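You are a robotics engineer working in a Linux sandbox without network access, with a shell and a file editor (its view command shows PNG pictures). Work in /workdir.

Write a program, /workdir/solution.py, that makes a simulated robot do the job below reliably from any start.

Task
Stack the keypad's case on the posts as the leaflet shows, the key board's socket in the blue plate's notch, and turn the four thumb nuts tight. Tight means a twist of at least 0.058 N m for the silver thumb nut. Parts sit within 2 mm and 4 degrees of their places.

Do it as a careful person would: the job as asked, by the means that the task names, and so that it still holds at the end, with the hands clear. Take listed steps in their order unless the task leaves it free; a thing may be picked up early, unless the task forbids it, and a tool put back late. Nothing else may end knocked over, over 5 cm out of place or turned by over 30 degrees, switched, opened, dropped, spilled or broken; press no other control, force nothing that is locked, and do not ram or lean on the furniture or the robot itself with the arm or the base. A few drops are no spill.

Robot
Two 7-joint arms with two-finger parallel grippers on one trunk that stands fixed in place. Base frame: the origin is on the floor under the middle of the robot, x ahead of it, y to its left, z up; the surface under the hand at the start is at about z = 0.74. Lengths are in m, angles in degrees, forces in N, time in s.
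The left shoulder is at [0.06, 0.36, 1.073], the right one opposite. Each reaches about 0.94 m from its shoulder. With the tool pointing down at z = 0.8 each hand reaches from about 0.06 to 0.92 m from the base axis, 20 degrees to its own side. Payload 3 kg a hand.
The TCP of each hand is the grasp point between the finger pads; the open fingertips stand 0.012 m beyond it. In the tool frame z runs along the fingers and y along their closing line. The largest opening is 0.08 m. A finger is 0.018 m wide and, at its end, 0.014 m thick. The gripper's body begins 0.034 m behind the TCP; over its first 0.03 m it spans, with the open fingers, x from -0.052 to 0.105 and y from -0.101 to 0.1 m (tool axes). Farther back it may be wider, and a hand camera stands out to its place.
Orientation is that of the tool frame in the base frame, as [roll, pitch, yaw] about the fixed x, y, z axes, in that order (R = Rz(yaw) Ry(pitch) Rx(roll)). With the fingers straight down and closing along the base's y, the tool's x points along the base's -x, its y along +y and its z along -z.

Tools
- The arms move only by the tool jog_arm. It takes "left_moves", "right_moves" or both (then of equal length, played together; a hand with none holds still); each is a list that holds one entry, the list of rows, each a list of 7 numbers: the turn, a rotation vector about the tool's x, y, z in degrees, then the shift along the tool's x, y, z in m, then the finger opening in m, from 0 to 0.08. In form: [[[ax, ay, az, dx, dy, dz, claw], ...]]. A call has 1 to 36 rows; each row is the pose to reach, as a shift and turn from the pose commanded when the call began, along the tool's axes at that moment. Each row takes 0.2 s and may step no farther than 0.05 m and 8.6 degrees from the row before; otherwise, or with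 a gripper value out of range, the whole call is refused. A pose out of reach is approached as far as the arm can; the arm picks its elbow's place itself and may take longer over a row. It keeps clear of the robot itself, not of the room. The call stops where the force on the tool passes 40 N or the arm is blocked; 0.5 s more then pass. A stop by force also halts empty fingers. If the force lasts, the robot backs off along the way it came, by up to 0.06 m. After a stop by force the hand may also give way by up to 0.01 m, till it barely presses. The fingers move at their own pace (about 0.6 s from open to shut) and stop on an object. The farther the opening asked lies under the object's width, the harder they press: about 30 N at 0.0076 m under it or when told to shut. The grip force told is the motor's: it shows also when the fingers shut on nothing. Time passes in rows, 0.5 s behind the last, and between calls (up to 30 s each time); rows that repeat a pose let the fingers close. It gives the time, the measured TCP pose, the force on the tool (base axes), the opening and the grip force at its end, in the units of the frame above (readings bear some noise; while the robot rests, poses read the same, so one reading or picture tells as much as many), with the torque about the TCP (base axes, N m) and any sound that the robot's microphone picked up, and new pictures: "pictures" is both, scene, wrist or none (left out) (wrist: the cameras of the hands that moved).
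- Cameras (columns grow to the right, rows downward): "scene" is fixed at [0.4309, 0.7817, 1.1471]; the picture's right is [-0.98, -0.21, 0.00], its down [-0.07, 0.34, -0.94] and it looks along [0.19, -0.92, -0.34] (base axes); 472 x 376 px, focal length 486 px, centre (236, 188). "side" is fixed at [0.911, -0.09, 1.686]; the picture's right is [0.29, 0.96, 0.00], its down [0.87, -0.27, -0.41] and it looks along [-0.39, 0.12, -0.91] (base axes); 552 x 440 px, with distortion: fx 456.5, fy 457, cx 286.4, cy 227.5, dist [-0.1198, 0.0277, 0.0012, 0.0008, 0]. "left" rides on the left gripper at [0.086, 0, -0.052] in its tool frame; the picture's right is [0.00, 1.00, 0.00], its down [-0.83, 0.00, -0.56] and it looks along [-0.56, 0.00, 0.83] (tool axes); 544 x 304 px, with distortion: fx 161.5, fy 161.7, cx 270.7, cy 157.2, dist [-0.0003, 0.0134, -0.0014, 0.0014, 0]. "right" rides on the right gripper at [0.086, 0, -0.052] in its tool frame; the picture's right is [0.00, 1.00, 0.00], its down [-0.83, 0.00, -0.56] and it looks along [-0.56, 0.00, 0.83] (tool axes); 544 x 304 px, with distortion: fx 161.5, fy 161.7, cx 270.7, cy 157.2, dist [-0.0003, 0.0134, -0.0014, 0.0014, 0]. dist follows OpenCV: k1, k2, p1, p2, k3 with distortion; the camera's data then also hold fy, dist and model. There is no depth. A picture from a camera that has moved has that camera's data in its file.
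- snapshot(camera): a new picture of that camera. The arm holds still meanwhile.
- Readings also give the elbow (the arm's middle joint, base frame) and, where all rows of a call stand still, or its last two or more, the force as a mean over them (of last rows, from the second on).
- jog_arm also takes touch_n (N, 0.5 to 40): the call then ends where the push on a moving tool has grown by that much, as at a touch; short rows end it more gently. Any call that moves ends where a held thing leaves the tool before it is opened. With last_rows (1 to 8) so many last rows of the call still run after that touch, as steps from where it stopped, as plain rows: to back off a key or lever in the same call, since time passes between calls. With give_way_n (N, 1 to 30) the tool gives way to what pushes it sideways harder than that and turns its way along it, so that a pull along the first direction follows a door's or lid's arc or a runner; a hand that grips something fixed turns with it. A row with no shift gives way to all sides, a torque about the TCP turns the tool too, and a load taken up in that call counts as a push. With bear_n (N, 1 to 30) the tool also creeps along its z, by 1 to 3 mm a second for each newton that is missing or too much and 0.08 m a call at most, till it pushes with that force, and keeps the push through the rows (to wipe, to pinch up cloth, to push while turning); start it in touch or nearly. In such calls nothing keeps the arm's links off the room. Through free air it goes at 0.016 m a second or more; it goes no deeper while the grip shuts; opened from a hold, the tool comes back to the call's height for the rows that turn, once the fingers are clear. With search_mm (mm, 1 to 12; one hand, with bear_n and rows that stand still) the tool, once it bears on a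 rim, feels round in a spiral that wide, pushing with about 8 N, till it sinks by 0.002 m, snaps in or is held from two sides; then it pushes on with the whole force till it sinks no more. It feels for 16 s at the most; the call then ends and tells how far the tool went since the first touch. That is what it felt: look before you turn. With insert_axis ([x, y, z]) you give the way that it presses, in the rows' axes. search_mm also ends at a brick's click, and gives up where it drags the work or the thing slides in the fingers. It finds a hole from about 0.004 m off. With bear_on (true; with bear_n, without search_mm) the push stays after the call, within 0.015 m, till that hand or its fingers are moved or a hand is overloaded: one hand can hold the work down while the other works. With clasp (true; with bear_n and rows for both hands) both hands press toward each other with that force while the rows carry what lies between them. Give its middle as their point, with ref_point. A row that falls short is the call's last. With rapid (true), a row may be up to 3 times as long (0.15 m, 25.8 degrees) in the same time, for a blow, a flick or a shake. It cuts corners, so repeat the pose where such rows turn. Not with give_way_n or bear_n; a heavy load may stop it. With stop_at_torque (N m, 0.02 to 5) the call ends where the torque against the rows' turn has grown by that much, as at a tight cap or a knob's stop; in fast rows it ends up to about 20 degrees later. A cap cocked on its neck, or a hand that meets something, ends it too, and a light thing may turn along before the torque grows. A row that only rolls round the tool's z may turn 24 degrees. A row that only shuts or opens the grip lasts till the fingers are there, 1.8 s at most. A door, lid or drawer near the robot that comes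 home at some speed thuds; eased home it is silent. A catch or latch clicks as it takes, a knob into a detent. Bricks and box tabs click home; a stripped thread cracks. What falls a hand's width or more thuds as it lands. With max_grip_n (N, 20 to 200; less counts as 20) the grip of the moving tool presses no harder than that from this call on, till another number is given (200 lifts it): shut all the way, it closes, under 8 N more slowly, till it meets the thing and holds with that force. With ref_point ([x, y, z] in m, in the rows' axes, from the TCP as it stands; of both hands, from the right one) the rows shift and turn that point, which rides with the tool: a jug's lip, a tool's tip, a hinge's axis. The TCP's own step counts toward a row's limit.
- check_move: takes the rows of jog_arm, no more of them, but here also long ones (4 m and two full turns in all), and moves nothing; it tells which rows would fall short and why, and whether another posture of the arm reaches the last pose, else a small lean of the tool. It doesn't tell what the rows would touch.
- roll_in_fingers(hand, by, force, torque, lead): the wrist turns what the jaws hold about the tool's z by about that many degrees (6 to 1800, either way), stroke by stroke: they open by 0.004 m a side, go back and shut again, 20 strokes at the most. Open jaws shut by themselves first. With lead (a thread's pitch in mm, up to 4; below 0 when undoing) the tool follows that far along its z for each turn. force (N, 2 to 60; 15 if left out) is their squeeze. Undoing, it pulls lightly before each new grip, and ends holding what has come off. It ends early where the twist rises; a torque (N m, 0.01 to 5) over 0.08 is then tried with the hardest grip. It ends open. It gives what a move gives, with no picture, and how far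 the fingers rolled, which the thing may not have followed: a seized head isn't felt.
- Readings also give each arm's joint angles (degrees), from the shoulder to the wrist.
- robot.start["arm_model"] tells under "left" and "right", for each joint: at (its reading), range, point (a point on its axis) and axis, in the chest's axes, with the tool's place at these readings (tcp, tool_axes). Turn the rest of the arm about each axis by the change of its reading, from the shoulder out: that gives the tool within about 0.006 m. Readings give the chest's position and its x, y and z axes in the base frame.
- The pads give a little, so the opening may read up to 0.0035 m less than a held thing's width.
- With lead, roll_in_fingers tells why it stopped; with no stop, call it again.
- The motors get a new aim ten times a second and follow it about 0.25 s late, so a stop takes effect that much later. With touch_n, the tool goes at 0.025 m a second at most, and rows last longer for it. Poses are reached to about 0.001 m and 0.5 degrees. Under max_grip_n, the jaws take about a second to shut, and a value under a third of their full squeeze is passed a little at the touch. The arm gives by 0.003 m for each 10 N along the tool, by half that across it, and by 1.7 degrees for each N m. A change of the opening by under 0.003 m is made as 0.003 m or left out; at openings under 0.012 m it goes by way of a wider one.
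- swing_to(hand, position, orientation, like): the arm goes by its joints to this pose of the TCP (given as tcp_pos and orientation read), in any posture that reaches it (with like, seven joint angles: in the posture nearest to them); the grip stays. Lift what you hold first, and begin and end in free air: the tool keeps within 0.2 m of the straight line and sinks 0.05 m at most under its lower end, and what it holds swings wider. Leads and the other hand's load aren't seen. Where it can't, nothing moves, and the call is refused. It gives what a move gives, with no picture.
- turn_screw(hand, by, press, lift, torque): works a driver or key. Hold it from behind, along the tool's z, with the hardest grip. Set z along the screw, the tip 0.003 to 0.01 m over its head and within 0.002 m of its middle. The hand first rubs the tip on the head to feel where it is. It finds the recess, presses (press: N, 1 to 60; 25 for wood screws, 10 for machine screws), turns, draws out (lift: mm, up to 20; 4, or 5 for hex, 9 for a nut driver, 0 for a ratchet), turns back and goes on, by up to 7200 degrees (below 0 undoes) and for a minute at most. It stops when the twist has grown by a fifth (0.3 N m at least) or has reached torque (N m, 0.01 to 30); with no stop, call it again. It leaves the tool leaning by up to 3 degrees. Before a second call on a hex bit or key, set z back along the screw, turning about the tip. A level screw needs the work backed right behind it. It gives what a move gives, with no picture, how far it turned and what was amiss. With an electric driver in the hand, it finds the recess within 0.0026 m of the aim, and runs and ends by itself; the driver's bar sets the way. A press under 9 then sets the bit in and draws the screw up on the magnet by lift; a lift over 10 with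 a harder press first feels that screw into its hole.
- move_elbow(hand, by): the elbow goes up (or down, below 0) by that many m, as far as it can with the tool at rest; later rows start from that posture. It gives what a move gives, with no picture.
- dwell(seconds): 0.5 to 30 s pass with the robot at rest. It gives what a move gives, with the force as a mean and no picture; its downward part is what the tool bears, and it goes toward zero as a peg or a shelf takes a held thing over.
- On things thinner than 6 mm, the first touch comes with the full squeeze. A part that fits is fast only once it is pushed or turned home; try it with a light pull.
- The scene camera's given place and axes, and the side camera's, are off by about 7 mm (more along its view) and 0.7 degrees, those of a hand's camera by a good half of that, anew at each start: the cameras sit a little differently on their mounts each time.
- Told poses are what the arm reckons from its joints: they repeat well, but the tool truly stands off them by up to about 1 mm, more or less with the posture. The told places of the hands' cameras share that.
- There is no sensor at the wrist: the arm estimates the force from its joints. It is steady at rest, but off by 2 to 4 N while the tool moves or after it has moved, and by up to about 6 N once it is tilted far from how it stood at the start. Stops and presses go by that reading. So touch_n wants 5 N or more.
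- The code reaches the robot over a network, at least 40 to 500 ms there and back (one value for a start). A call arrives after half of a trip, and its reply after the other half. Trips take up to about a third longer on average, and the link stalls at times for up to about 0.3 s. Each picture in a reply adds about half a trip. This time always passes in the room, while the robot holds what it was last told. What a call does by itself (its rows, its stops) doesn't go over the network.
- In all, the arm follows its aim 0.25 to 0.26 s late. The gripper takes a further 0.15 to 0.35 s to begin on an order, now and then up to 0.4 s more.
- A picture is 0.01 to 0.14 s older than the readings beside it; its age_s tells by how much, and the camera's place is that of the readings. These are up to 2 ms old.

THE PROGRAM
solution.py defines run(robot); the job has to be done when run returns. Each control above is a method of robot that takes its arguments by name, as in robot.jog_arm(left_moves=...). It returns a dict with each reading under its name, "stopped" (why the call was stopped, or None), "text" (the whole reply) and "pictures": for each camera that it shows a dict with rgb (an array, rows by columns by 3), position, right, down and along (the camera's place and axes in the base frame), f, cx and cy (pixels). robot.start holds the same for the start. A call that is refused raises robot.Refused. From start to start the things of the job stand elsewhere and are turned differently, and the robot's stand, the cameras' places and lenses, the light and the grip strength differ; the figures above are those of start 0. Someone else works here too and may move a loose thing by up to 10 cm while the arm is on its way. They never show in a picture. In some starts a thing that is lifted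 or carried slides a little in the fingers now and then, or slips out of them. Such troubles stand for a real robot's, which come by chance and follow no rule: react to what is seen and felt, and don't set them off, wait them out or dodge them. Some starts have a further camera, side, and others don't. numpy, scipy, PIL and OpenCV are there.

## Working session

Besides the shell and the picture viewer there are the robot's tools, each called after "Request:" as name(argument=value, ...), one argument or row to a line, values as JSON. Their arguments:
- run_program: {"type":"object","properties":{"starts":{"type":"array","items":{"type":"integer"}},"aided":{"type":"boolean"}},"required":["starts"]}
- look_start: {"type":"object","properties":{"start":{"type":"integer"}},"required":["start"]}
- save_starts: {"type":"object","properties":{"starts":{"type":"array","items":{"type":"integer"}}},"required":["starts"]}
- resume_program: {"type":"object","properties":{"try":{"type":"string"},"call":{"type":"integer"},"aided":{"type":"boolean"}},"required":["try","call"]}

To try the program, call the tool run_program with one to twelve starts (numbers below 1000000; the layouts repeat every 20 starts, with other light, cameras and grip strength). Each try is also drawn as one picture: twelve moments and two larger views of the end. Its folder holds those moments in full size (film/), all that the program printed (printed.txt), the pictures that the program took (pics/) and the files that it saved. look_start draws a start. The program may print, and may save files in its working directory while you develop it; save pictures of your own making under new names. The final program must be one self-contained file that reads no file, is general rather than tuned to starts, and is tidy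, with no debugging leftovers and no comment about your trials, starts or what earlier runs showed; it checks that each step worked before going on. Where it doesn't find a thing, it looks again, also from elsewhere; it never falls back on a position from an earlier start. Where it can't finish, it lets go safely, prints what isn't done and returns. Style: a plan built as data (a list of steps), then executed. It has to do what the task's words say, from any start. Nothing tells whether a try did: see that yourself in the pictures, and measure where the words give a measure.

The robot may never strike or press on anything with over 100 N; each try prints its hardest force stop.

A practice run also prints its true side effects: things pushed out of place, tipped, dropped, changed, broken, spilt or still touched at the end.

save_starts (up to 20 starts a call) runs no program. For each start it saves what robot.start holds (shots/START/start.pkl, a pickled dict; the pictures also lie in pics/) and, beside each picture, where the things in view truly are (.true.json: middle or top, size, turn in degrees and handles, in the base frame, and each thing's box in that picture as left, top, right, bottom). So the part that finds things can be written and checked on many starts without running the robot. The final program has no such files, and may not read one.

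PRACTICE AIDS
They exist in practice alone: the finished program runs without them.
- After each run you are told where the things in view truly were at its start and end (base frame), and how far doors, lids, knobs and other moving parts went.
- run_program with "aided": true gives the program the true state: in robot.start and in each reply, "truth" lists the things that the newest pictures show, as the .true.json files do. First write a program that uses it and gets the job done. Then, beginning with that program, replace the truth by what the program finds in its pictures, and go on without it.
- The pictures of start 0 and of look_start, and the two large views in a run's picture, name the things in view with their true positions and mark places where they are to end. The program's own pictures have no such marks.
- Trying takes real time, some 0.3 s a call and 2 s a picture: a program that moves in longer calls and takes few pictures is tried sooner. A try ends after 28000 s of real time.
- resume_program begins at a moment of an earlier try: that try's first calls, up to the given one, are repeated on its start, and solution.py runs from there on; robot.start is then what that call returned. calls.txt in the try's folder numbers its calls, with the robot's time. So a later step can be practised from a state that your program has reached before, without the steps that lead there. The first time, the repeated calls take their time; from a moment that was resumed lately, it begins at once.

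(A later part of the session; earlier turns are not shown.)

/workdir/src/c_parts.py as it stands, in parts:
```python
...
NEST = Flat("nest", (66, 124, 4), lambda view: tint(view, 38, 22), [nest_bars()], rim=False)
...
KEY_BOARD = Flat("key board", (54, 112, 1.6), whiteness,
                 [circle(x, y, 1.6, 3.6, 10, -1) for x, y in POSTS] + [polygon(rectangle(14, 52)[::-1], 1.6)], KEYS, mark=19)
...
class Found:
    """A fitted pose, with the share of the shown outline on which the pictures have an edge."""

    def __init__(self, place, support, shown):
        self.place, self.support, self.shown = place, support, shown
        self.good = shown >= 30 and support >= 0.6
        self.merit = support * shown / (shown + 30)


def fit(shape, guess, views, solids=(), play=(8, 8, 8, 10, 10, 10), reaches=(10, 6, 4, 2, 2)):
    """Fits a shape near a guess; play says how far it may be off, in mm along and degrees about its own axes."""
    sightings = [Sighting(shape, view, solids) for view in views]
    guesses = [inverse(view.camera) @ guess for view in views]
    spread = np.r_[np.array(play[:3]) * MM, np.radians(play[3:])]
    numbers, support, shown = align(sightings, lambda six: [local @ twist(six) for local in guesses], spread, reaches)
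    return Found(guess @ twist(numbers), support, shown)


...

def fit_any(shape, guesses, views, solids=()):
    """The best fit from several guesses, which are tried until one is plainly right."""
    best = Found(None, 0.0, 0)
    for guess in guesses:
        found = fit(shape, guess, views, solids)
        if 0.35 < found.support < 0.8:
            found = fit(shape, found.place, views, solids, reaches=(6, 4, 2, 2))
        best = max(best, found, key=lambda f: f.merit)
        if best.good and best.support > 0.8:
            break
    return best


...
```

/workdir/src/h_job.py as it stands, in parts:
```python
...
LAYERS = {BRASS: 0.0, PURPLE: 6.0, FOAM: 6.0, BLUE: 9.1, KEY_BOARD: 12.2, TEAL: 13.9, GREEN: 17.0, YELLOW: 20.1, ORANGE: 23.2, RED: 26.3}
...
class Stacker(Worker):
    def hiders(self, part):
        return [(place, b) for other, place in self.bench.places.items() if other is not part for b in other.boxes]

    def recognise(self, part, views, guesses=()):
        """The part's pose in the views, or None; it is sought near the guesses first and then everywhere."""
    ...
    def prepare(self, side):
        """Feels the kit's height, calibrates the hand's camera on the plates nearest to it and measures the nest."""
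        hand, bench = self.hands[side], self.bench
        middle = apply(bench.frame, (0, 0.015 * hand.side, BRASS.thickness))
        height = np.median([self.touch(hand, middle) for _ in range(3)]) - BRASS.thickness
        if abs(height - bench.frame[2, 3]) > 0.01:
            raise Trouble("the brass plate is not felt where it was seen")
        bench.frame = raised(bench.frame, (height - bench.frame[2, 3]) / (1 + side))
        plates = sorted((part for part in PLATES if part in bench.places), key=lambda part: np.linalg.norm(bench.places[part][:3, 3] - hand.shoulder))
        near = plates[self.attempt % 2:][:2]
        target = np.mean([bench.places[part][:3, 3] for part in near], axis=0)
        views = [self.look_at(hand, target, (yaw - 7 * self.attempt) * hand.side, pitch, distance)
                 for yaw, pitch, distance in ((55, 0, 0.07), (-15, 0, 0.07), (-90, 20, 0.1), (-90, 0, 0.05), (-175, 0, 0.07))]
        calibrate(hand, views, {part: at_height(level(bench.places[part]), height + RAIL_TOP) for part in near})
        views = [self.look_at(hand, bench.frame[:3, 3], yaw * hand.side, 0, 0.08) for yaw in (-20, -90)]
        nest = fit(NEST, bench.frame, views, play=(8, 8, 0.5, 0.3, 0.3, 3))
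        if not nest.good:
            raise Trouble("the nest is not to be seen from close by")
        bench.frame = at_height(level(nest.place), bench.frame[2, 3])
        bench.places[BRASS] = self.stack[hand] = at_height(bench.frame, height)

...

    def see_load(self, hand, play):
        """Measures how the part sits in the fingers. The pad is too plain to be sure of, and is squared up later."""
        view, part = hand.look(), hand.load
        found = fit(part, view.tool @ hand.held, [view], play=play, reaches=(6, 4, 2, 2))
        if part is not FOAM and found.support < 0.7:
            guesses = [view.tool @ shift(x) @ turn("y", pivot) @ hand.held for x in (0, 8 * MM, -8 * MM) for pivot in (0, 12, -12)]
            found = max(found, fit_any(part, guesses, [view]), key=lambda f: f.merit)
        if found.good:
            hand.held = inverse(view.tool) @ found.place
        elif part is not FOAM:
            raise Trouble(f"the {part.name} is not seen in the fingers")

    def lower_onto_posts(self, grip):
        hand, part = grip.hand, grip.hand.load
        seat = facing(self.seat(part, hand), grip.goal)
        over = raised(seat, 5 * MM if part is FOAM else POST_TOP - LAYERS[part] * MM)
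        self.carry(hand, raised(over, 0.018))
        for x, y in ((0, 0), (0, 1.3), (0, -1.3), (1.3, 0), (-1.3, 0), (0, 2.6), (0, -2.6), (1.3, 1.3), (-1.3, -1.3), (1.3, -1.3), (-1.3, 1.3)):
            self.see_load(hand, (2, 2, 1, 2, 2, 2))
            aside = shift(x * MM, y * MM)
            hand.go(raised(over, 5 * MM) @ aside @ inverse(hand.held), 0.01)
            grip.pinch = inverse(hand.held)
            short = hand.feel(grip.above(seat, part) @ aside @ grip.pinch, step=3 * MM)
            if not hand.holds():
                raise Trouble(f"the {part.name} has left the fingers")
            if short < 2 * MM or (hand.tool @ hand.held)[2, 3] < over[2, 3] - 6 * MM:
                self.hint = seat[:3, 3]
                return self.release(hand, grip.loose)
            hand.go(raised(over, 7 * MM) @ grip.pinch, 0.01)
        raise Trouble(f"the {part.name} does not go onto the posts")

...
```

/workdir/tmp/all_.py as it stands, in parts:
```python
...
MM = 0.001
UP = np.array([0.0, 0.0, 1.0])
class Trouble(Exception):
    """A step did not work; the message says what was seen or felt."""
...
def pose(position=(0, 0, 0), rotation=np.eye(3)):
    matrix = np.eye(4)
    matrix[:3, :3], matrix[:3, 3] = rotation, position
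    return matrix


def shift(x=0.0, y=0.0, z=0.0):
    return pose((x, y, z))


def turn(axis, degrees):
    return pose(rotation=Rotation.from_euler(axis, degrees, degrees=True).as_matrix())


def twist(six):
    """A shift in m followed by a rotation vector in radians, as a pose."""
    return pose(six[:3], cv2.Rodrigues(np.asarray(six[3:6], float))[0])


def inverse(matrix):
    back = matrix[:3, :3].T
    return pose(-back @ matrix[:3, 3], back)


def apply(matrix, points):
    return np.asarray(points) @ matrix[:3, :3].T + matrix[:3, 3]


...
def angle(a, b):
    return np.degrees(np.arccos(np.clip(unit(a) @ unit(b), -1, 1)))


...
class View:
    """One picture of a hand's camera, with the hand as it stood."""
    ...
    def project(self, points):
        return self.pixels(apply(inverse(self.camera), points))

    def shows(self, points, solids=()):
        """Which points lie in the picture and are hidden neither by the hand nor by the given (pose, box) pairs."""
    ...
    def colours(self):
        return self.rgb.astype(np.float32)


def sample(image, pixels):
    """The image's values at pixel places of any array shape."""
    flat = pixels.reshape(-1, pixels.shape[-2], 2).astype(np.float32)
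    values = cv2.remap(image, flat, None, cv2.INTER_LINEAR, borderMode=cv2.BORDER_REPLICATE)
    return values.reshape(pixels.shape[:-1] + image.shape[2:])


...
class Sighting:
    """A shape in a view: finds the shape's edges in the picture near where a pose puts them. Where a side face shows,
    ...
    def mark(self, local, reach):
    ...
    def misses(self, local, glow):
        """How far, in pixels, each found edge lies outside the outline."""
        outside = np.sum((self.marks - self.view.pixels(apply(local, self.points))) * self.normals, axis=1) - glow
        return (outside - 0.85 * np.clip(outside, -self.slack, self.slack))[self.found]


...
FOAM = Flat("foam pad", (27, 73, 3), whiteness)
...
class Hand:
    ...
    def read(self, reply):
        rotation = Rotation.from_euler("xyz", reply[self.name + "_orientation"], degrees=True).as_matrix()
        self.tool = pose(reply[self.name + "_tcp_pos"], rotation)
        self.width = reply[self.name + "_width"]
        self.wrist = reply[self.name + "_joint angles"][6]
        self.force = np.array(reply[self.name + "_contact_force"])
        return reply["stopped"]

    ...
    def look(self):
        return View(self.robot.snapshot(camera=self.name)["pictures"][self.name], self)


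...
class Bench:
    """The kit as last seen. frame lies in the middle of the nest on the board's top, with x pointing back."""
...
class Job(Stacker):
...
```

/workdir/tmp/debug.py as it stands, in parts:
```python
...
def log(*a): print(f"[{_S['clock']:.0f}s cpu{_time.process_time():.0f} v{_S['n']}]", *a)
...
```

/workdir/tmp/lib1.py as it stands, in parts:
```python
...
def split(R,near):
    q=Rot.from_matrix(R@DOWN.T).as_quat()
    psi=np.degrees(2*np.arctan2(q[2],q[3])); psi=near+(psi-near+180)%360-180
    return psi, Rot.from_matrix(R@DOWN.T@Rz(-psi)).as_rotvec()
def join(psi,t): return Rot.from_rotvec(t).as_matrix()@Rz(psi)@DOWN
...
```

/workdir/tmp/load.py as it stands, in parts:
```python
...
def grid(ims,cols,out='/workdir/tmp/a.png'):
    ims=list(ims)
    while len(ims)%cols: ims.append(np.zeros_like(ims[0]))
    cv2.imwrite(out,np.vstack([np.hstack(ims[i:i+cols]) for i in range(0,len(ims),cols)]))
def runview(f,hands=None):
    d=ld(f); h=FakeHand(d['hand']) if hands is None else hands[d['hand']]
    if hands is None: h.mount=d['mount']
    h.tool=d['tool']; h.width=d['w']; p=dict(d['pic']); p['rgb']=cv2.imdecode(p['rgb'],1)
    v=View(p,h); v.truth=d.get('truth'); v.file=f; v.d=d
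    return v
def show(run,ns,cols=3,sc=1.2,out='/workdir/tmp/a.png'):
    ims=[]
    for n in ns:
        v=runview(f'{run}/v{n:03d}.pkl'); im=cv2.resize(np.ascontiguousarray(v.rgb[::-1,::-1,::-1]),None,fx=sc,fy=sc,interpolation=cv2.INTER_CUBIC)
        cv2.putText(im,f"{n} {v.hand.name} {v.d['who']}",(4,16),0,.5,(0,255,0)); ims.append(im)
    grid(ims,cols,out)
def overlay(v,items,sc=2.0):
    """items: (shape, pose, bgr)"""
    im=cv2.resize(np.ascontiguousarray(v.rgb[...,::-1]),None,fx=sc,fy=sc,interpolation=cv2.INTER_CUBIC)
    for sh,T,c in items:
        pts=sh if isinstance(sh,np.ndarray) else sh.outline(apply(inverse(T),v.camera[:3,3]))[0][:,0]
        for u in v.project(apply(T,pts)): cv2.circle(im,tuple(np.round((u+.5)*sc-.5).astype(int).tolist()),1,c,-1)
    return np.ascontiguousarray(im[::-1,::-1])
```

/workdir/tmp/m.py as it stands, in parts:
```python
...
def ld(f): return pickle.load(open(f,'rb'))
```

```bash
cd /workdir; grep -v "\] fit " runs/021_start73/log.txt | sed -n '/DROP foam/,$p' | cut -c1-170 | head -40; grep -v "\] fit " runs/021_start72/log.txt | sed -n '/foam pad None/,$p' | cut -c1-170 | tail -12
```

```text
[323s cpu57 v39] DROP foam pad [600.76 -30.35 803.25] yaw -0.2 tilt 0.3
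Trouble, trying to stack the foam pad: test drop of the foam pad
[343s cpu60 v41] recognise foam pad [686.98  56.42 755.78] yaw 2.4 tilt 9.6 true [602. -30. 774.] -1.0 26
[373s cpu75 v43] recognise foam pad [688.29  58.62 754.56] yaw 0.5 tilt 10.3 true [602. -30. 774.] -1.0 26
Trouble, trying to stack the foam pad: there is no clear grip on the foam pad
[407s cpu101 v45] recognise foam pad [687.92  58.42 756.11] yaw -0.3 tilt 9.7 true [602. -30. 774.] -1.0 26
Trouble, trying to stack the foam pad: there is no clear grip on the foam pad
[440s cpu125 v47] recognise foam pad [687.9   58.33 756.28] yaw 0.0 tilt 9.0 true [602. -30. 774.] -1.0 26
Trouble, trying to stack the foam pad: there is no clear grip on the foam pad
[474s cpu150 v49] recognise foam pad [687.87  58.48 756.44] yaw -0.1 tilt 8.6 true [602. -30. 774.] -1.0 26
Trouble, trying to stack the foam pad: there is no clear grip on the foam pad
[508s cpu176 v51] recognise foam pad [687.95  58.35 756.02] yaw 0.1 tilt 8.9 true [602. -30. 774.] -1.0 26
Trouble, trying to stack the foam pad: there is no clear grip on the foam pad
[542s cpu201 v53] recognise foam pad [687.82  58.4  756.  ] yaw 0.1 tilt 9.7 true [602. -30. 774.] -1.0 26
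Trouble, trying to stack the foam pad: there is no clear grip on the foam pad
Not done: stack the foam pad; stack the blue plate; stack the key board; stack the teal plate; stack the green plate; stack the yellow plate; stack the orange plate; stac
[364s cpu122 v49] recognise foam pad None true [ 420. -480.  741.] 0.0 0
Trouble, trying to stack the foam pad: the foam pad is no longer where it was
[373s cpu123 v51] recognise foam pad [586.9  160.97 754.76] yaw 0.2 tilt 20.3 true [ 420. -480.  741.] 0.0 0
[390s cpu135 v53] recognise foam pad [625.93  58.33 753.05] yaw -0.3 tilt 16.0 true [ 420. -480.  741.] 0.0 0
Trouble, trying to stack the foam pad: there is no clear grip on the foam pad
[425s cpu161 v55] recognise foam pad [626.07  57.22 753.42] yaw -0.3 tilt 17.0 true [ 420. -480.  741.] 0.0 0
Trouble, trying to stack the foam pad: there is no clear grip on the foam pad
[460s cpu187 v57] recognise foam pad [625.81  57.25 752.31] yaw 0.1 tilt 19.0 true [ 420. -480.  741.] 0.0 0
Trouble, trying to stack the foam pad: there is no clear grip on the foam pad
Not done: stack the foam pad; stack the blue plate; stack the key board; stack the teal plate; stack the green plate; stack the yellow plate; stack the orange plate; stac
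```

```bash
cd /workdir/tmp; export OMP_NUM_THREADS=1 OPENBLAS_NUM_THREADS=1; python3 -c "
from load import *
ims=[]
for run,ns in (('021_start73',(40,41,42,43)),('021_start72',(52,53))):
    for n in ns:
        v=runview(f'/workdir/runs/{run}/v{n:03d}.pkl')
        P=pose((.688,.058,.756))@turn('y',9) if run.endswith('73') else pose((.626,.058,.753))
        ims.append(overlay(v,[(FOAM,P,(0,0,255))],1.3))
grid(ims,2)
"
```

```text
(no output)
```

View /workdir/tmp/a.png

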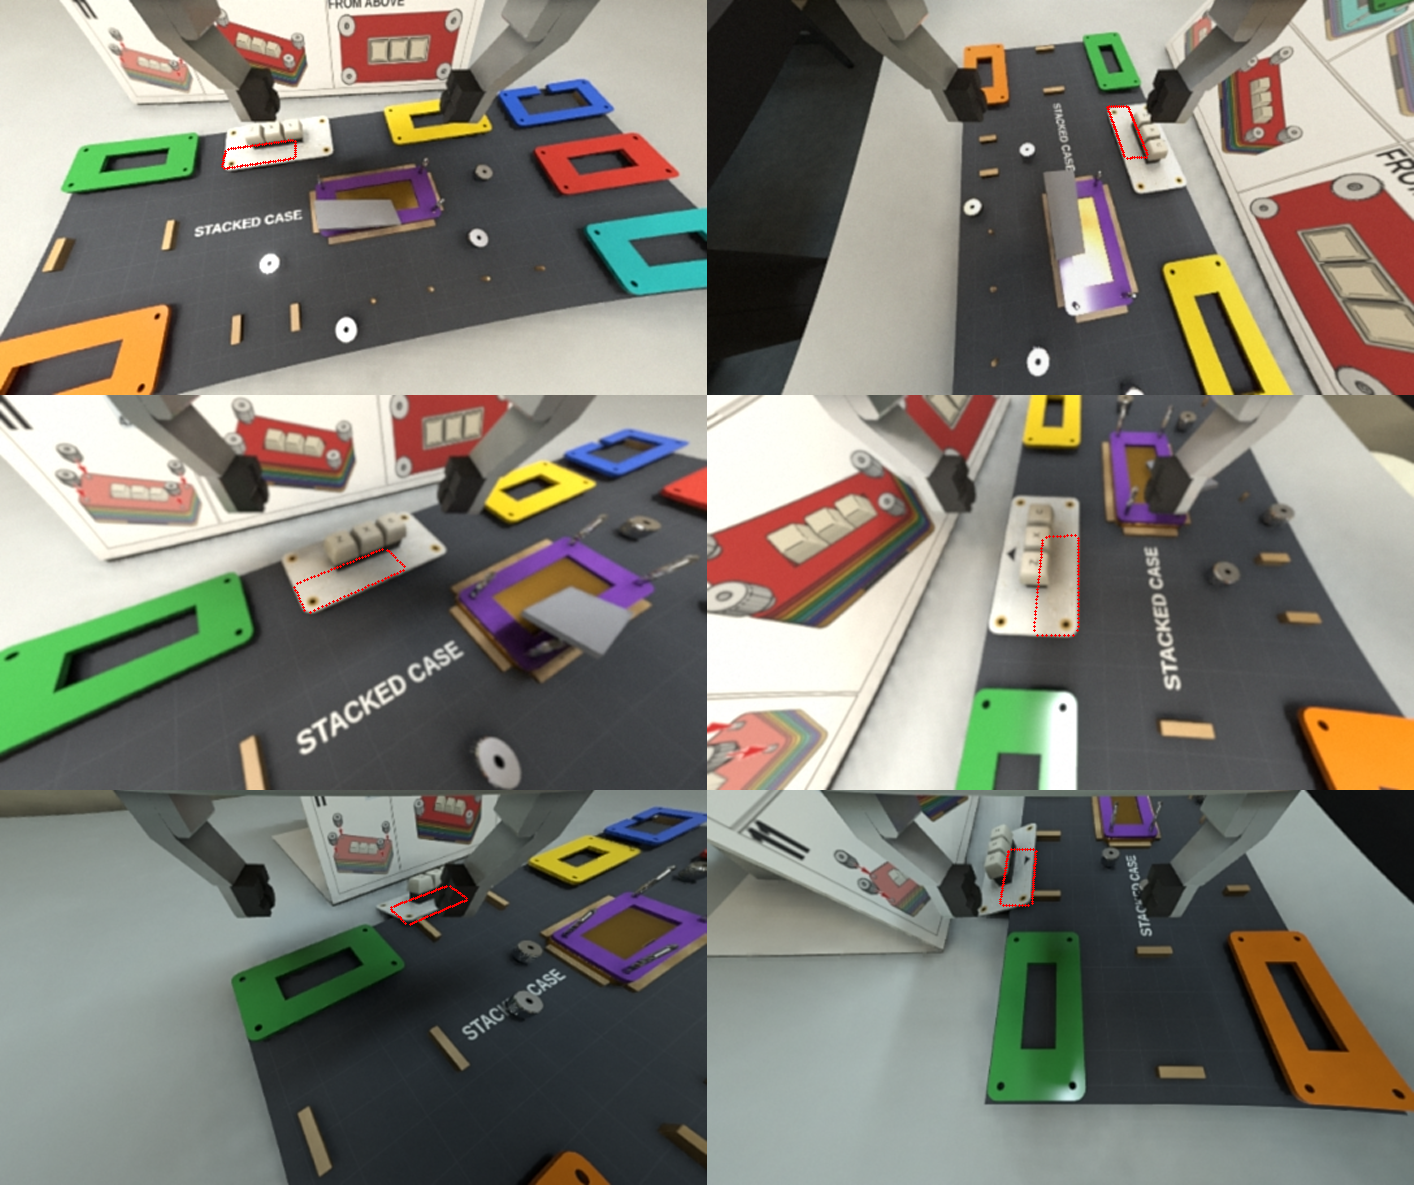

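```bash
cd /workdir; python3 - <<'E'
import re
p='src/c_parts.py'; s=open(p).read()
s=s.replace('''    """A fitted pose, with the share of the shown outline on which the pictures have an edge."""

    def __init__(self, place, support, shown):
        self.place, self.support, self.shown = place, support, shown
        self.good = shown >= 30 and support >= 0.6
        self.merit = support * shown / (shown + 30)
''','''    """A fitted pose. support is the share of the shown outline on which the pictures have an edge, shown the number of
    points on it, and whole the share of the outline that the best view shows."""

    def __init__(self, place, support, shown, whole):
        self.place, self.support, self.shown, self.whole = place, support, shown, whole
        self.good = shown >= 30 and support >= 0.6
        self.merit = support * shown / (shown + 30)
''')
s=s.replace("return Found(guess @ twist(numbers), support, shown)","return Found(guess @ twist(numbers), support, shown, max(len(sighting.points) for sighting in sightings) / len(shape.edges))")
s=s.replace("best = Found(None, 0.0, 0)","best = Found(None, 0.0, 0, 0.0)")
s=s.replace('''def fit_any(shape, guesses, views, solids=()):''','''def fit_any(shape, guesses, views, solids=(), **options):''')
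s=s.replace('''        found = fit(shape, guess, views, solids)
        if 0.35 < found.support < 0.8:
            found = fit(shape, found.place, views, solids, reaches=(6, 4, 2, 2))''','''        found = fit(shape, guess, views, solids, **options)
        if 0.35 < found.support < 0.8:
            found = fit(shape, found.place, views, solids, reaches=(6, 4, 2, 2), **options)''')
open(p,'w').write(s)
p='src/h_job.py'; s=open(p).read()
s=s.replace('''        nest = fit(NEST, bench.frame, views, play=(8, 8, 0.5, 0.3, 0.3, 3))
        if not nest.good:''','''        guesses = [bench.frame @ shift(x * MM, y * MM) for x, y in product((0, 7, -7), repeat=2)]
        nest = fit_any(NEST, guesses, views, play=(8, 8, 0.5, 0.3, 0.3, 3))
        if not nest.good or nest.support < 0.72:''')
open(p,'w').write(s)
E
cat > tmp/whole_t.py <<'E'
from load import *
import glob,collections
st=collections.defaultdict(list)
for run in sorted(glob.glob('/workdir/runs/021_start*')+glob.glob('/workdir/runs/017_start*')):
    for f in sorted(glob.glob(run+'/v*.pkl')):
        d=ld(f)
        if d['who'][0] in('see_load',) or d['load']:
            v=runview(f); part=[p for p in LAYERS if p.name==d['load']][0]
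            r=fit(part,v.tool@d['held'],[v],play=(2,2,1,2,2,2),reaches=(6,4,2,2))
            st[part.name if part in (FOAM,KEY_BOARD) else 'plate'].append((round(r.support,2),round(r.whole,2),r.shown,run[-2:],f[-7:-4]))
for k,v in st.items(): print(k,len(v),'\n by sup',sorted(v)[:12],'\n by whole',sorted(v,key=lambda e:e[1])[:8])
E
cd tmp; export OMP_NUM_THREADS=1 OPENBLAS_NUM_THREADS=1; python3 whole_t.py 2>&1 | sed 's/np.float64//g'
```

```text
plate 97 
 by sup [((0.58), 0.89, 182, '41', '070'), ((0.66), 0.89, 182, '41', '064'), ((0.71), 0.89, 182, '41', '071'), ((0.73), 0.88, 180, '68', '073'), ((0.73), 0.89, 181, '68', '071'), ((0.74), 0.89, 182, '68', '065'), ((0.74), 0.9, 199, '41', '028'), ((0.74), 0.9, 200, '27', '066'), ((0.76), 0.9, 199, '64', '028'), ((0.77), 0.89, 182, '68', '059'), ((0.78), 0.88, 180, '27', '113'), ((0.78), 0.89, 181, '63', '077')] 
 by whole [((0.87), 0.88, 180, '27', '105'), ((0.91), 0.88, 180, '27', '106'), ((0.89), 0.88, 180, '27', '107'), ((0.78), 0.88, 180, '27', '113'), ((0.95), 0.88, 180, '27', '125'), ((0.95), 0.88, 180, '41', '096'), ((0.96), 0.88, 180, '45', '082'), ((0.95), 0.88, 180, '49', '055')]
foam pad 11 
 by sup [((0.39), 0.47, 35, '63', '044'), ((0.43), 0.57, 42, '60', '039'), ((0.45), 0.54, 40, '27', '082'), ((0.46), 0.55, 41, '78', '034'), ((0.48), 0.5, 37, '41', '045'), ((0.49), 0.53, 39, '74', '034'), ((0.5), 0.57, 42, '50', '034'), ((0.51), 0.5, 37, '68', '039'), ((0.52), 0.51, 38, '45', '034'), ((0.54), 0.66, 49, '49', '034'), ((0.67), 0.57, 42, '64', '034')] 
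 by whole [((0.39), 0.47, 35, '63', '044'), ((0.48), 0.5, 37, '41', '045'), ((0.51), 0.5, 37, '68', '039'), ((0.52), 0.51, 38, '45', '034'), ((0.49), 0.53, 39, '74', '034'), ((0.45), 0.54, 40, '27', '082'), ((0.46), 0.55, 41, '78', '034'), ((0.5), 0.57, 42, '50', '034')]
key board 17 
 by sup [((0.41), 0.55, 115, '64', '063'), ((0.42), 0.55, 115, '64', '069'), ((0.44), 0.55, 114, '64', '046'), ((0.53), 0.55, 115, '64', '052'), ((0.61), 0.54, 112, '45', '048'), ((0.66), 0.52, 109, '41', '058'), ((0.68), 0.51, 107, '60', '052'), ((0.69), 0.52, 109, '74', '049'), ((0.72), 0.52, 108, '50', '050'), ((0.73), 0.53, 110, '27', '099'), ((0.76), 0.51, 107, '66', '054'), ((0.76), 0.52, 108, '49', '047')] 
 by whole [((1.0), 0.41, 85, '68', '052'), ((1.0), 0.41, 85, '68', '053'), ((0.78), 0.5, 103, '64', '075'), ((0.68), 0.51, 107, '60', '052'), ((0.76), 0.51, 107, '66', '054'), ((0.66), 0.52, 109, '41', '058'), ((0.76), 0.52, 108, '49', '047'), ((0.78), 0.52, 108, '49', '048')]
```

```bash
cd /workdir/tmp; export OMP_NUM_THREADS=1 OPENBLAS_NUM_THREADS=1; python3 -c "
from load import *
ims=[]
for run,n in (('021_start64',63),('017_start45',48),('017_start50',50),('021_start68',52)):
    v=runview(f'/workdir/runs/{run}/v{n:03d}.pkl')
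    s=Sighting(KEY_BOARD,v); r=fit(KEY_BOARD,v.tool@v.d['held'],[v],play=(2,2,1,2,2,2),reaches=(6,4,2,2))
    local=inverse(v.camera)@r.place; s.mark(local,2)
    P=s.points[s.found]; ok=abs(s.misses(local,0))<0.9
    im=overlay(v,[(s.points,r.place,(0,0,255)),(P[ok],r.place,(0,255,0))],3)
    ims.append(im[:700,400:1250])
grid(ims,2)
"
```

```text
(no output)
```

View /workdir/tmp/a.png

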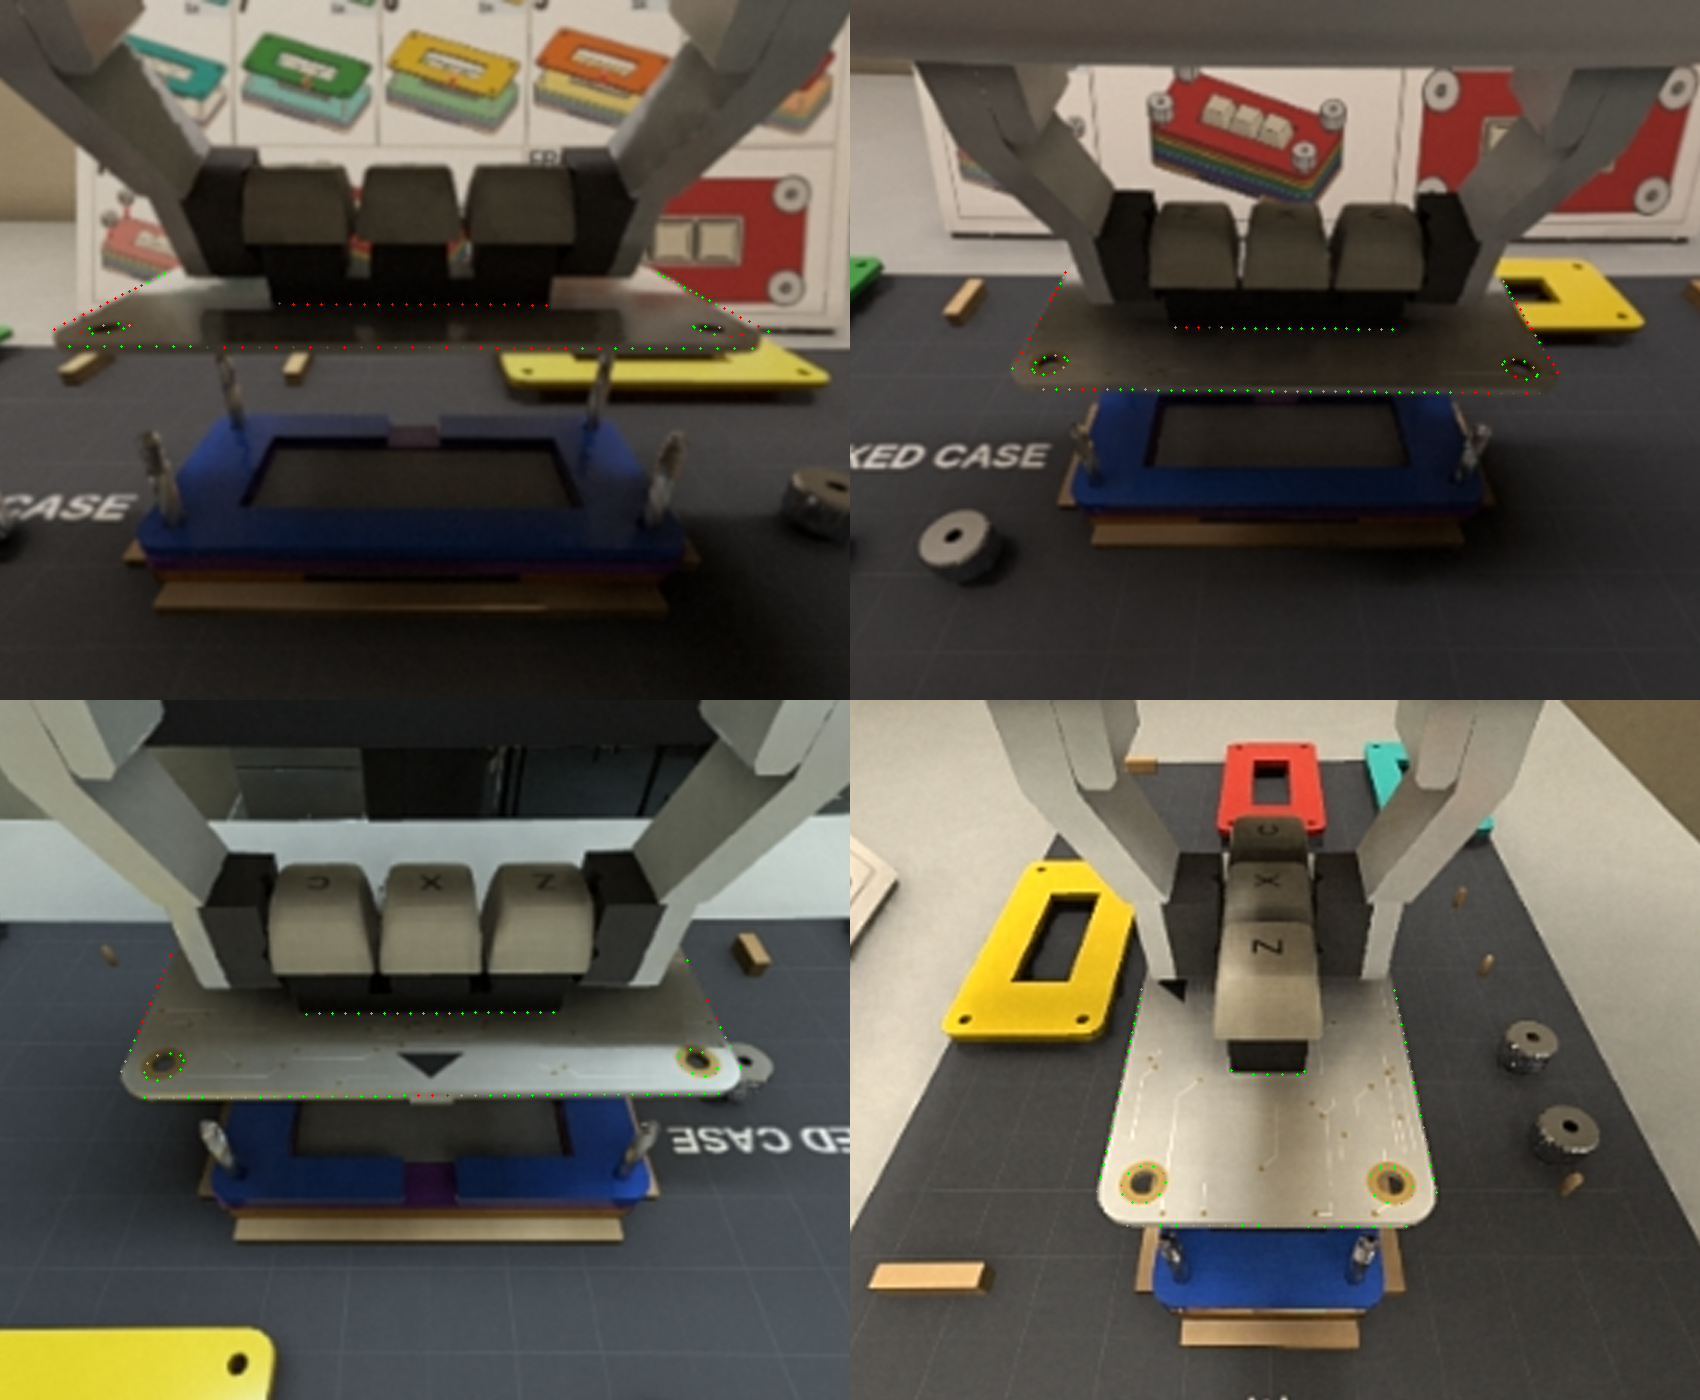

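```bash
cd /workdir/tmp; cat > whole_t.py <<'E'
from load import *
import glob,collections,copy
for run in sorted(glob.glob('/workdir/runs/021_start*')+glob.glob('/workdir/runs/017_start*')):
    for f in sorted(glob.glob(run+'/v*.pkl')):
        d=ld(f)
        if d['load'] in ('key board','foam pad'):
            v=runview(f); part=[p for p in LAYERS if p.name==d['load']][0]
            p2=copy.copy(part); p2.paint=View.colours
            r=fit(part,v.tool@d['held'],[v],play=(2,2,1,2,2,2),reaches=(6,4,2,2))
            r2=fit(p2,v.tool@d['held'],[v],play=(2,2,1,2,2,2),reaches=(6,4,2,2))
            t=[t for t in d['truth'] if part.name in t['name']]
            c=np.array(t[0]['centre'])[:2] if t else np.zeros(2)
            print(run[-2:],f[-7:-4],part.name,f"{r.support:.2f} {r2.support:.2f}",'prior',((v.tool@d['held'])[:2,3]-c)*1000,'old',(r.place[:2,3]-c)*1000,'new',(r2.place[:2,3]-c)*1000,f"dz {(r.place-v.tool@d['held'])[2,3]*1000:.1f} {(r2.place-v.tool@d['held'])[2,3]*1000:.1f} tilt {angle(r.place[:3,2],UP):.1f} {angle(r2.place[:3,2],UP):.1f}")
E
export OMP_NUM_THREADS=1 OPENBLAS_NUM_THREADS=1; python3 whole_t.py 2>&1 | sort -k3,3
```

```text
27 082 foam pad 0.45 0.66 prior [-0.58 -0.43] old [-1.59 -0.3 ] new [-1.78 -0.36] dz -0.1 -0.1 tilt 0.4 0.5
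41 045 foam pad 0.48 0.72 prior [ 0.05 -0.89] old [ 1.01 -0.61] new [-1.24 -0.57] dz -0.1 -0.1 tilt 0.3 0.3
45 034 foam pad 0.52 0.64 prior [ 0.14 -0.12] old [-0.89 -0.28] new [-0.86 -0.58] dz 0.1 -0.1 tilt 1.2 0.3
49 034 foam pad 0.54 0.70 prior [-0.53  1.54] old [-1.49  1.62] new [-1.45  1.41] dz 0.1 -0.1 tilt 1.0 0.2
50 034 foam pad 0.50 0.58 prior [-0.54  0.36] old [-1.08  0.49] new [-1.17  0.92] dz 0.1 0.2 tilt 0.7 0.8
60 039 foam pad 0.43 0.74 prior [-0.43  0.01] old [-1.95  1.3 ] new [-2.11  1.94] dz -0.3 -0.8 tilt 0.5 1.4
63 044 foam pad 0.39 0.66 prior [-0.2   0.05] old [-1.53  0.38] new [-1.23  1.28] dz -0.1 -1.1 tilt 0.4 2.5
64 034 foam pad 0.67 0.67 prior [0.22 0.08] old [1.42 0.07] new [1.35 0.1 ] dz 0.1 -0.1 tilt 0.9 0.5
68 039 foam pad 0.51 0.72 prior [-0.04  0.3 ] old [-0.89  0.38] new [-1.36  0.81] dz -0.7 -0.2 tilt 1.0 0.4
74 034 foam pad 0.49 0.71 prior [-0.18 -0.3 ] old [0.88 0.23] new [1.04 0.16] dz -0.2 -0.1 tilt 0.4 0.6
78 034 foam pad 0.46 0.73 prior [0.3  1.76] old [-0.82  1.81] new [-0.81  1.29] dz -0.1 0.2 tilt 0.3 0.4
27 099 key board 0.73 0.91 prior [-0.2  -0.51] old [ 0.55 -0.5 ] new [ 0.81 -0.75] dz 0.3 -0.1 tilt 1.6 0.7
41 058 key board 0.66 0.67 prior [-0.37 -0.15] old [-0.94 -0.08] new [-1.04 -0.16] dz 0.1 -0.1 tilt 1.8 1.2
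45 048 key board 0.61 0.87 prior [ 0.1  -0.01] old [ 0.12 -0.03] new [0.25 0.05] dz 0.0 -0.2 tilt 0.9 0.4
49 047 key board 0.76 0.95 prior [-0.16 -0.1 ] old [0.51 0.03] new [ 0.64 -0.21] dz 0.3 -0.1 tilt 2.1 0.9
49 048 key board 0.78 0.86 prior [-0.44  0.4 ] old [-0.35  0.27] new [-0.26  0.2 ] dz -0.0 -0.3 tilt 0.7 0.9
50 050 key board 0.72 0.71 prior [-0.79  0.42] old [-0.73  0.38] new [-0.84  0.46] dz 0.6 0.4 tilt 1.6 1.3
60 052 key board 0.68 0.84 prior [-0.78 -0.75] old [-0.15 -0.86] new [ 0.2  -0.78] dz 0.3 -0.3 tilt 1.9 0.9
64 046 key board 0.44 0.56 prior [-0.41  0.39] old [-0.2   0.25] new [-0.67  0.05] dz 0.3 0.1 tilt 0.3 0.5
64 052 key board 0.53 0.64 prior [-0.07  0.53] old [-0.9   0.43] new [-1.21 -0.9 ] dz 0.0 -0.2 tilt 0.5 1.0
64 063 key board 0.41 0.60 prior [-0.05  0.98] old [-0.73  0.5 ] new [-1.24 -0.32] dz 0.2 -0.1 tilt 0.3 0.7
64 069 key board 0.42 0.59 prior [-0.14  0.6 ] old [-0.78 -0.27] new [-1.04 -1.06] dz 0.2 -0.1 tilt 0.7 0.9
64 075 key board 0.78 0.73 prior [ 0.44 -0.7 ] old [ 0.36 -0.56] new [ 0.46 -0.98] dz 0.1 -0.0 tilt 0.7 1.1
66 054 key board 0.76 0.90 prior [ 0.62 -0.35] old [ 0.9  -0.16] new [ 1.14 -0.36] dz 0.2 -0.2 tilt 2.0 1.1
68 052 key board 1.00 0.95 prior [ 0.33 -0.63] old [ 0.38 -0.55] new [ 0.48 -0.62] dz 0.6 0.6 tilt 0.8 0.5
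68 053 key board 1.00 0.96 prior [-0.02 -0.63] old [-0.08 -0.66] new [-0.03 -0.72] dz 0.2 0.1 tilt 0.5 0.5
74 049 key board 0.69 0.71 prior [ 0.51 -0.28] old [-0.13  0.04] new [-0.42 -0.22] dz 0.8 0.3 tilt 2.0 0.8
74 050 key board 0.90 0.94 prior [-0.42  0.1 ] old [-0.66 -0.2 ] new [-0.82 -0.07] dz -0.4 -0.5 tilt 1.1 1.0
```

```bash
cd /workdir; python3 - <<'E'
p='src/h_job.py'; s=open(p).read()
a=s.index('    def see_load'); b=s.index('    def lower_onto_posts')
s=s[:a]+'''    def see_load(self, hand):
        """Measures how the part sits in the fingers, where it may have slid or tipped. In the hand's shadow only some
        of its edges show."""
        view, part = hand.look(), hand.load
        found = fit(part, view.tool @ hand.held, [view], play=(2, 2, 1, 2, 2, 2), reaches=(6, 4, 2, 2))
        if found.support < 0.7:
            guesses = [view.tool @ shift(x) @ turn("y", pivot) @ hand.held for x in (0, 8 * MM, -8 * MM) for pivot in (0, 12, -12)]
            slid = fit_any(part, guesses, [view])
            found = slid if slid.good and slid.support > found.support + 0.1 else found
        if found.support < 0.35:
            raise Trouble(f"the {part.name} is not seen in the fingers")
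        hand.held = inverse(view.tool) @ found.place

'''+s[b:]
s=s.replace('''            self.see_load(hand, (2, 2, 1, 2, 2, 2))
''','''            if part is not FOAM:
                self.see_load(hand)
''')
open(p,'w').write(s)
E
cat > tmp/rec_t.py <<'E'
from load import *
import glob,time,sys,re
TN={'purple plate':'purple case plate','blue plate':'blue case plate','teal plate':'teal case plate','green plate':'green case plate','yellow plate':'yellow case plate',
       'orange plate':'orange case plate','red plate':'red case plate','foam pad':'grey foam pad','key board':'white key board','brass plate':'brass bottom plate'}
class R: start=ld('/workdir/shots/5/start.pkl')
def job_at(run,n,part):
    J=Job(R); T={}
    for k in range(1,n+1):
        for t in ld(f'{run}/v{k:03d}.pkl')['truth'] or []: T[t['name']]=t
    b=T['brass bottom plate']['centre']; J.bench=Bench(pose([b[0],b[1],0.7503]))
    for P in LAYERS:
        if P is part or TN[P.name] not in T: continue
        t=T[TN[P.name]]; c=np.array(t['centre'],float)
        c[2]-= 0.0095 if P is KEY_BOARD else P.thickness/2
        J.bench.places[P]=pose(c)@turn('z',t['yaw']+90)
    for h in J.hands: J.stack[h]=J.bench.frame
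    return J,T[TN[part.name]]
def cases():
    out=[]
    for run in sorted(glob.glob('/workdir/runs/021_start*')):
        dropped=None;cnt=0
        for l in open(run+'/log.txt'):
            m=re.search(r'DROP (\w+ \w+)',l)
            if m: dropped=m.group(1);cnt=0
            m=re.match(r'\[.* v(\d+)\] recognise (\w+ \w+)',l)
            if m and m.group(2)==dropped and cnt<2: out.append((run,int(m.group(1)),[P for P in LAYERS if P.name==dropped][0])); cnt+=1
    return out
if __name__=='__main__':
    k,K=int(sys.argv[1]),int(sys.argv[2])
    extra=[('/workdir/runs/021_start72',n,FOAM) for n in (40,42,45,47,51,53)]
    for run,n,part in (cases()+extra)[k::K]:
        J,t=job_at(run,n,part); views=[runview(f'{run}/v{i:03d}.pkl') for i in (n-1,n)]
        t0=time.time(); P=J.recognise(part,views); 
        f=fit(part,P,views,J.hiders(part),reaches=(2,)) if P is not None else None
        print(run[-2:],n,views[0].d['who'][1],part.name,'true',np.array(t['centre'])*1000,t['yaw']+90,t['tilt'],'|', 'None' if P is None else f"err {(P[:2,3]-t['centre'][:2])*1000} tilt {angle(P[:3,2],UP):.0f} sup {f.support:.2f} whole {f.whole:.2f}",f"{time.time()-t0:.0f}s",flush=True)
E
cd tmp; export OMP_NUM_THREADS=1 OPENBLAS_NUM_THREADS=1; (python3 rec_t.py 0 2 > r0.txt 2>&1 &  python3 rec_t.py 1 2 > r1.txt 2>&1; wait); sort -k1,1n -k2,2n r0.txt r1.txt
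```

```text
60 29 locate purple plate true [668. 103. 769.] 0.0 18 | err [-0.4  -0.25] tilt 19 sup 0.78 whole 0.99 2s
60 31 fetch purple plate true [668. 103. 769.] 0.0 18 | err [-0.33 -0.5 ] tilt 18 sup 0.81 whole 0.99 1s
60 65 locate green plate true [693.  45. 770.] 5.0 44 | err [-1.78 -0.11] tilt 42 sup 0.84 whole 1.00 1s
60 67 fetch green plate true [693.  45. 770.] 5.0 44 | err [-1.47 -0.16] tilt 43 sup 0.77 whole 0.98 3s
63 29 locate purple plate true [718. 152. 786.] 0.0 7 | err [ 0.48 -0.68] tilt 7 sup 0.73 whole 1.00 2s
63 31 fetch purple plate true [718. 152. 786.] 0.0 7 | err [ 0.18 -0.67] tilt 7 sup 0.88 whole 1.00 1s
63 40 locate foam pad true [669. 162. 760.] 0.0 14 | err [-0.53  0.41] tilt 15 sup 1.00 whole 1.00 1s
63 42 fetch foam pad true [669. 162. 760.] 0.0 14 | err [-0.3   0.54] tilt 14 sup 1.00 whole 1.00 1s
63 53 locate blue plate true [738.  49. 759.] -1.0 9 | err [0.08 0.24] tilt 8 sup 0.99 whole 0.68 1s
63 55 fetch blue plate true [738.  49. 759.] -1.0 9 | err [-0.06  0.14] tilt 9 sup 0.99 whole 0.67 1s
63 64 locate key board true [718.  99. 773.] 0.0 0 | err [-0.01 -0.19] tilt 6 sup 0.00 whole 0.10 1s
63 67 settle key board true [718.  99. 773.] 0.0 0 | err [-0.36  0.43] tilt 2 sup 1.00 whole 0.14 1s
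63 85 locate yellow plate true [747.  81. 774.] 2.0 58 | err [-1.99  0.26] tilt 58 sup 0.83 whole 1.00 1s
63 87 fetch yellow plate true [747.  81. 774.] 2.0 58 | None 2s
64 59 locate key board true [787. -28. 766.] -1.0 5 | err [ 0.07 -0.07] tilt 5 sup 0.92 whole 0.75 1s
64 61 fetch key board true [787. -28. 766.] -1.0 5 | err [-0.15  0.13] tilt 5 sup 0.93 whole 0.75 1s
64 97 locate yellow plate true [ 785. -172.  757.] 0.0 7 | err [0.17 1.09] tilt 6 sup 0.88 whole 1.00 1s
64 99 fetch yellow plate true [ 785. -172.  757.] 0.0 7 | err [0.15 1.11] tilt 8 sup 0.89 whole 1.00 1s
66 29 locate purple plate true [568. 206. 751.] 0.0 0 | err [-0.34 -1.17] tilt 0 sup 1.00 whole 1.00 1s
66 31 fetch purple plate true [568. 206. 751.] 0.0 0 | err [-0.33 -1.07] tilt 0 sup 0.98 whole 1.00 1s
66 41 locate foam pad true [568.   0. 758.] 1.0 0 | err [ 76.34 107.43] tilt 9 sup 0.76 whole 0.15 1s
66 43 settle foam pad true [568.   0. 758.] 1.0 0 | err [ 74.22 117.35] tilt 14 sup 0.70 whole 0.69 2s
66 68 locate green plate true [615. 129. 755.] 0.0 8 | err [ 0.49 -0.63] tilt 9 sup 0.86 whole 1.00 1s
66 70 fetch green plate true [615. 129. 755.] 0.0 8 | err [ 0.44 -0.6 ] tilt 8 sup 0.97 whole 1.00 1s
68 35 locate foam pad true [585. 103. 758.] 0.0 0 | err [-0.24  0.27] tilt 1 sup 1.00 whole 1.00 0s
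68 37 fetch foam pad true [585. 103. 758.] 0.0 0 | err [-0.16  0.28] tilt 0 sup 1.00 whole 1.00 1s
68 80 locate orange plate true [621. 128. 751.] 0.0 0 | err [ 0.19 -0.05] tilt 0 sup 0.92 whole 1.00 1s
68 82 fetch orange plate true [621. 128. 751.] 0.0 0 | err [ 0.1  -0.06] tilt 0 sup 0.96 whole 1.00 1s
72 29 locate purple plate true [518.  54. 769.] 0.0 18 | err [-0.85 -0.34] tilt 19 sup 0.79 whole 1.00 3s
72 31 fetch purple plate true [518.  54. 769.] 0.0 18 | err [-0.17 -0.5 ] tilt 18 sup 0.96 whole 0.99 1s
72 40 locate foam pad true [ 420. -480.  990.] 0.0 0 | err [ -0.94 641.44] tilt 12 sup 0.84 whole 0.53 1s
72 42 fetch foam pad true [ 420. -480.  990.] 0.0 0 | err [176.56 474.86] tilt 8 sup 0.86 whole 0.99 1s
72 45 locate foam pad true [ 420. -480.  741.] 0.0 0 | err [227.79 561.82] tilt 15 sup 0.70 whole 0.86 2s
72 47 fetch foam pad true [ 420. -480.  741.] 0.0 0 | err [203.94 499.2 ] tilt 16 sup 0.63 whole 0.76 2s
72 51 locate foam pad true [ 420. -480.  741.] 0.0 0 | err [167.31 641.23] tilt 12 sup 0.88 whole 0.51 1s
72 53 fetch foam pad true [ 420. -480.  741.] 0.0 0 | err [207.13 545.93] tilt 16 sup 0.79 whole 0.70 2s
73 29 locate purple plate true [618.  79. 751.] 0.0 0 | err [ 0.16 -0.74] tilt 1 sup 0.97 whole 1.00 1s
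73 31 fetch purple plate true [618.  79. 751.] 0.0 0 | err [ 0.13 -0.42] tilt 1 sup 0.95 whole 1.00 1s
73 41 locate foam pad true [602. -30. 774.] -1.0 26 | err [1.24 3.01] tilt 18 sup 0.86 whole 0.70 1s
73 43 fetch foam pad true [602. -30. 774.] -1.0 26 | err [112.88  88.73] tilt 13 sup 0.72 whole 0.55 2s
78 42 locate blue plate true [ 742. -206.  756.] 0.0 10 | err [0.15 0.52] tilt 10 sup 0.87 whole 1.00 1s
78 44 fetch blue plate true [ 742. -206.  756.] 0.0 10 | err [0.37 0.51] tilt 10 sup 0.97 whole 1.00 1s
```

```bash
cd /workdir/tmp; cat > foam_t.py <<'E'
from rec_t import *
def stats(P,views,hid):
    out=[]
    xs,ys=np.meshgrid(np.linspace(-10,10,7),np.linspace(-32,32,19)); pts=apply(P,np.c_[xs.ravel(),ys.ravel(),0*xs.ravel()+3]*MM)
    for v in views:
        sh=v.shows(pts,hid)
        if sh.mean()<0.3: continue
        c=sample(cv2.GaussianBlur(v.colours(),(0,0),0.7),v.project(pts)[None])[0][sh]
        g=np.log(c+8); A=np.c_[np.ones(sh.sum()),xs.ravel()[sh],ys.ravel()[sh]]
        res=g-A@np.linalg.lstsq(A,g,rcond=None)[0]
        out.append(f"[n{sh.mean():.1f} lvl {np.median(c):.0f} sat {np.median(1-c.min(1)/(c.max(1)+1)):.2f} res {np.percentile(np.linalg.norm(res,axis=1),85):.2f}]")
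    return ' '.join(out)
for run in sorted(glob.glob('/workdir/runs/021_start*')+glob.glob('/workdir/runs/017_start*')):
    for l in open(run+'/log.txt'):
        m=re.match(r'\[.* v(\d+)\] recognise foam pad \[(.*?)\] yaw (\S+) tilt (\S+) true \[(.*?)\]',l)
        if not m: continue
        n=int(m.group(1)); p=np.array(m.group(2).split(),float)*MM; t=np.array(m.group(5).split(),float)*MM
        views=[runview(f'{run}/v{i:03d}.pkl') for i in (n-1,n)]
        if views[0].d['who'][1] in('survey','<listcomp>') and n<28: continue
        J,_=job_at(run,n,FOAM); hid=J.hiders(FOAM)
        f=fit_any(FOAM,[pose(p)@turn('z',float(m.group(3)))@turn(a,s*float(m.group(4))) for a in 'xy' for s in(1,-1)],views,hid)
        print('TRUE ' if np.linalg.norm((f.place[:3,3]-t)[:2])<.005 else 'false',run[-2:],n,f"sup {f.support:.2f} wh {f.whole:.2f}",stats(f.place,views,hid),flush=True)
E
export OMP_NUM_THREADS=1 OPENBLAS_NUM_THREADS=1; python3 foam_t.py | sort
```

```text
TRUE  27 70 sup 1.00 wh 1.00 [n1.0 lvl 83 sat 0.11 res 0.10] [n1.0 lvl 94 sat 0.11 res 0.07]
TRUE  27 73 sup 1.00 wh 1.00 [n1.0 lvl 85 sat 0.15 res 0.06] [n1.0 lvl 112 sat 0.10 res 0.04]
TRUE  27 75 sup 1.00 wh 1.00 [n1.0 lvl 79 sat 0.12 res 0.09] [n1.0 lvl 97 sat 0.10 res 0.07]
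TRUE  27 78 sup 1.00 wh 1.00 [n1.0 lvl 87 sat 0.16 res 0.05] [n1.0 lvl 119 sat 0.11 res 0.03]
TRUE  27 80 sup 1.00 wh 1.00 [n1.0 lvl 71 sat 0.14 res 0.12] [n1.0 lvl 96 sat 0.10 res 0.07]Traceback (most recent call last):
  File "/workdir/tmp/foam_t.py", line 22, in <module>
    print('TRUE ' if np.linalg.norm((f.place[:3,3]-t)[:2])<.005 else 'false',run[-2:],n,f"sup {f.support:.2f} wh {f.whole:.2f}",stats(f.place,views,hid),flush=True)
                                     ~~~~~~~^^^^^^
TypeError: 'NoneType' object is not subscriptable
```

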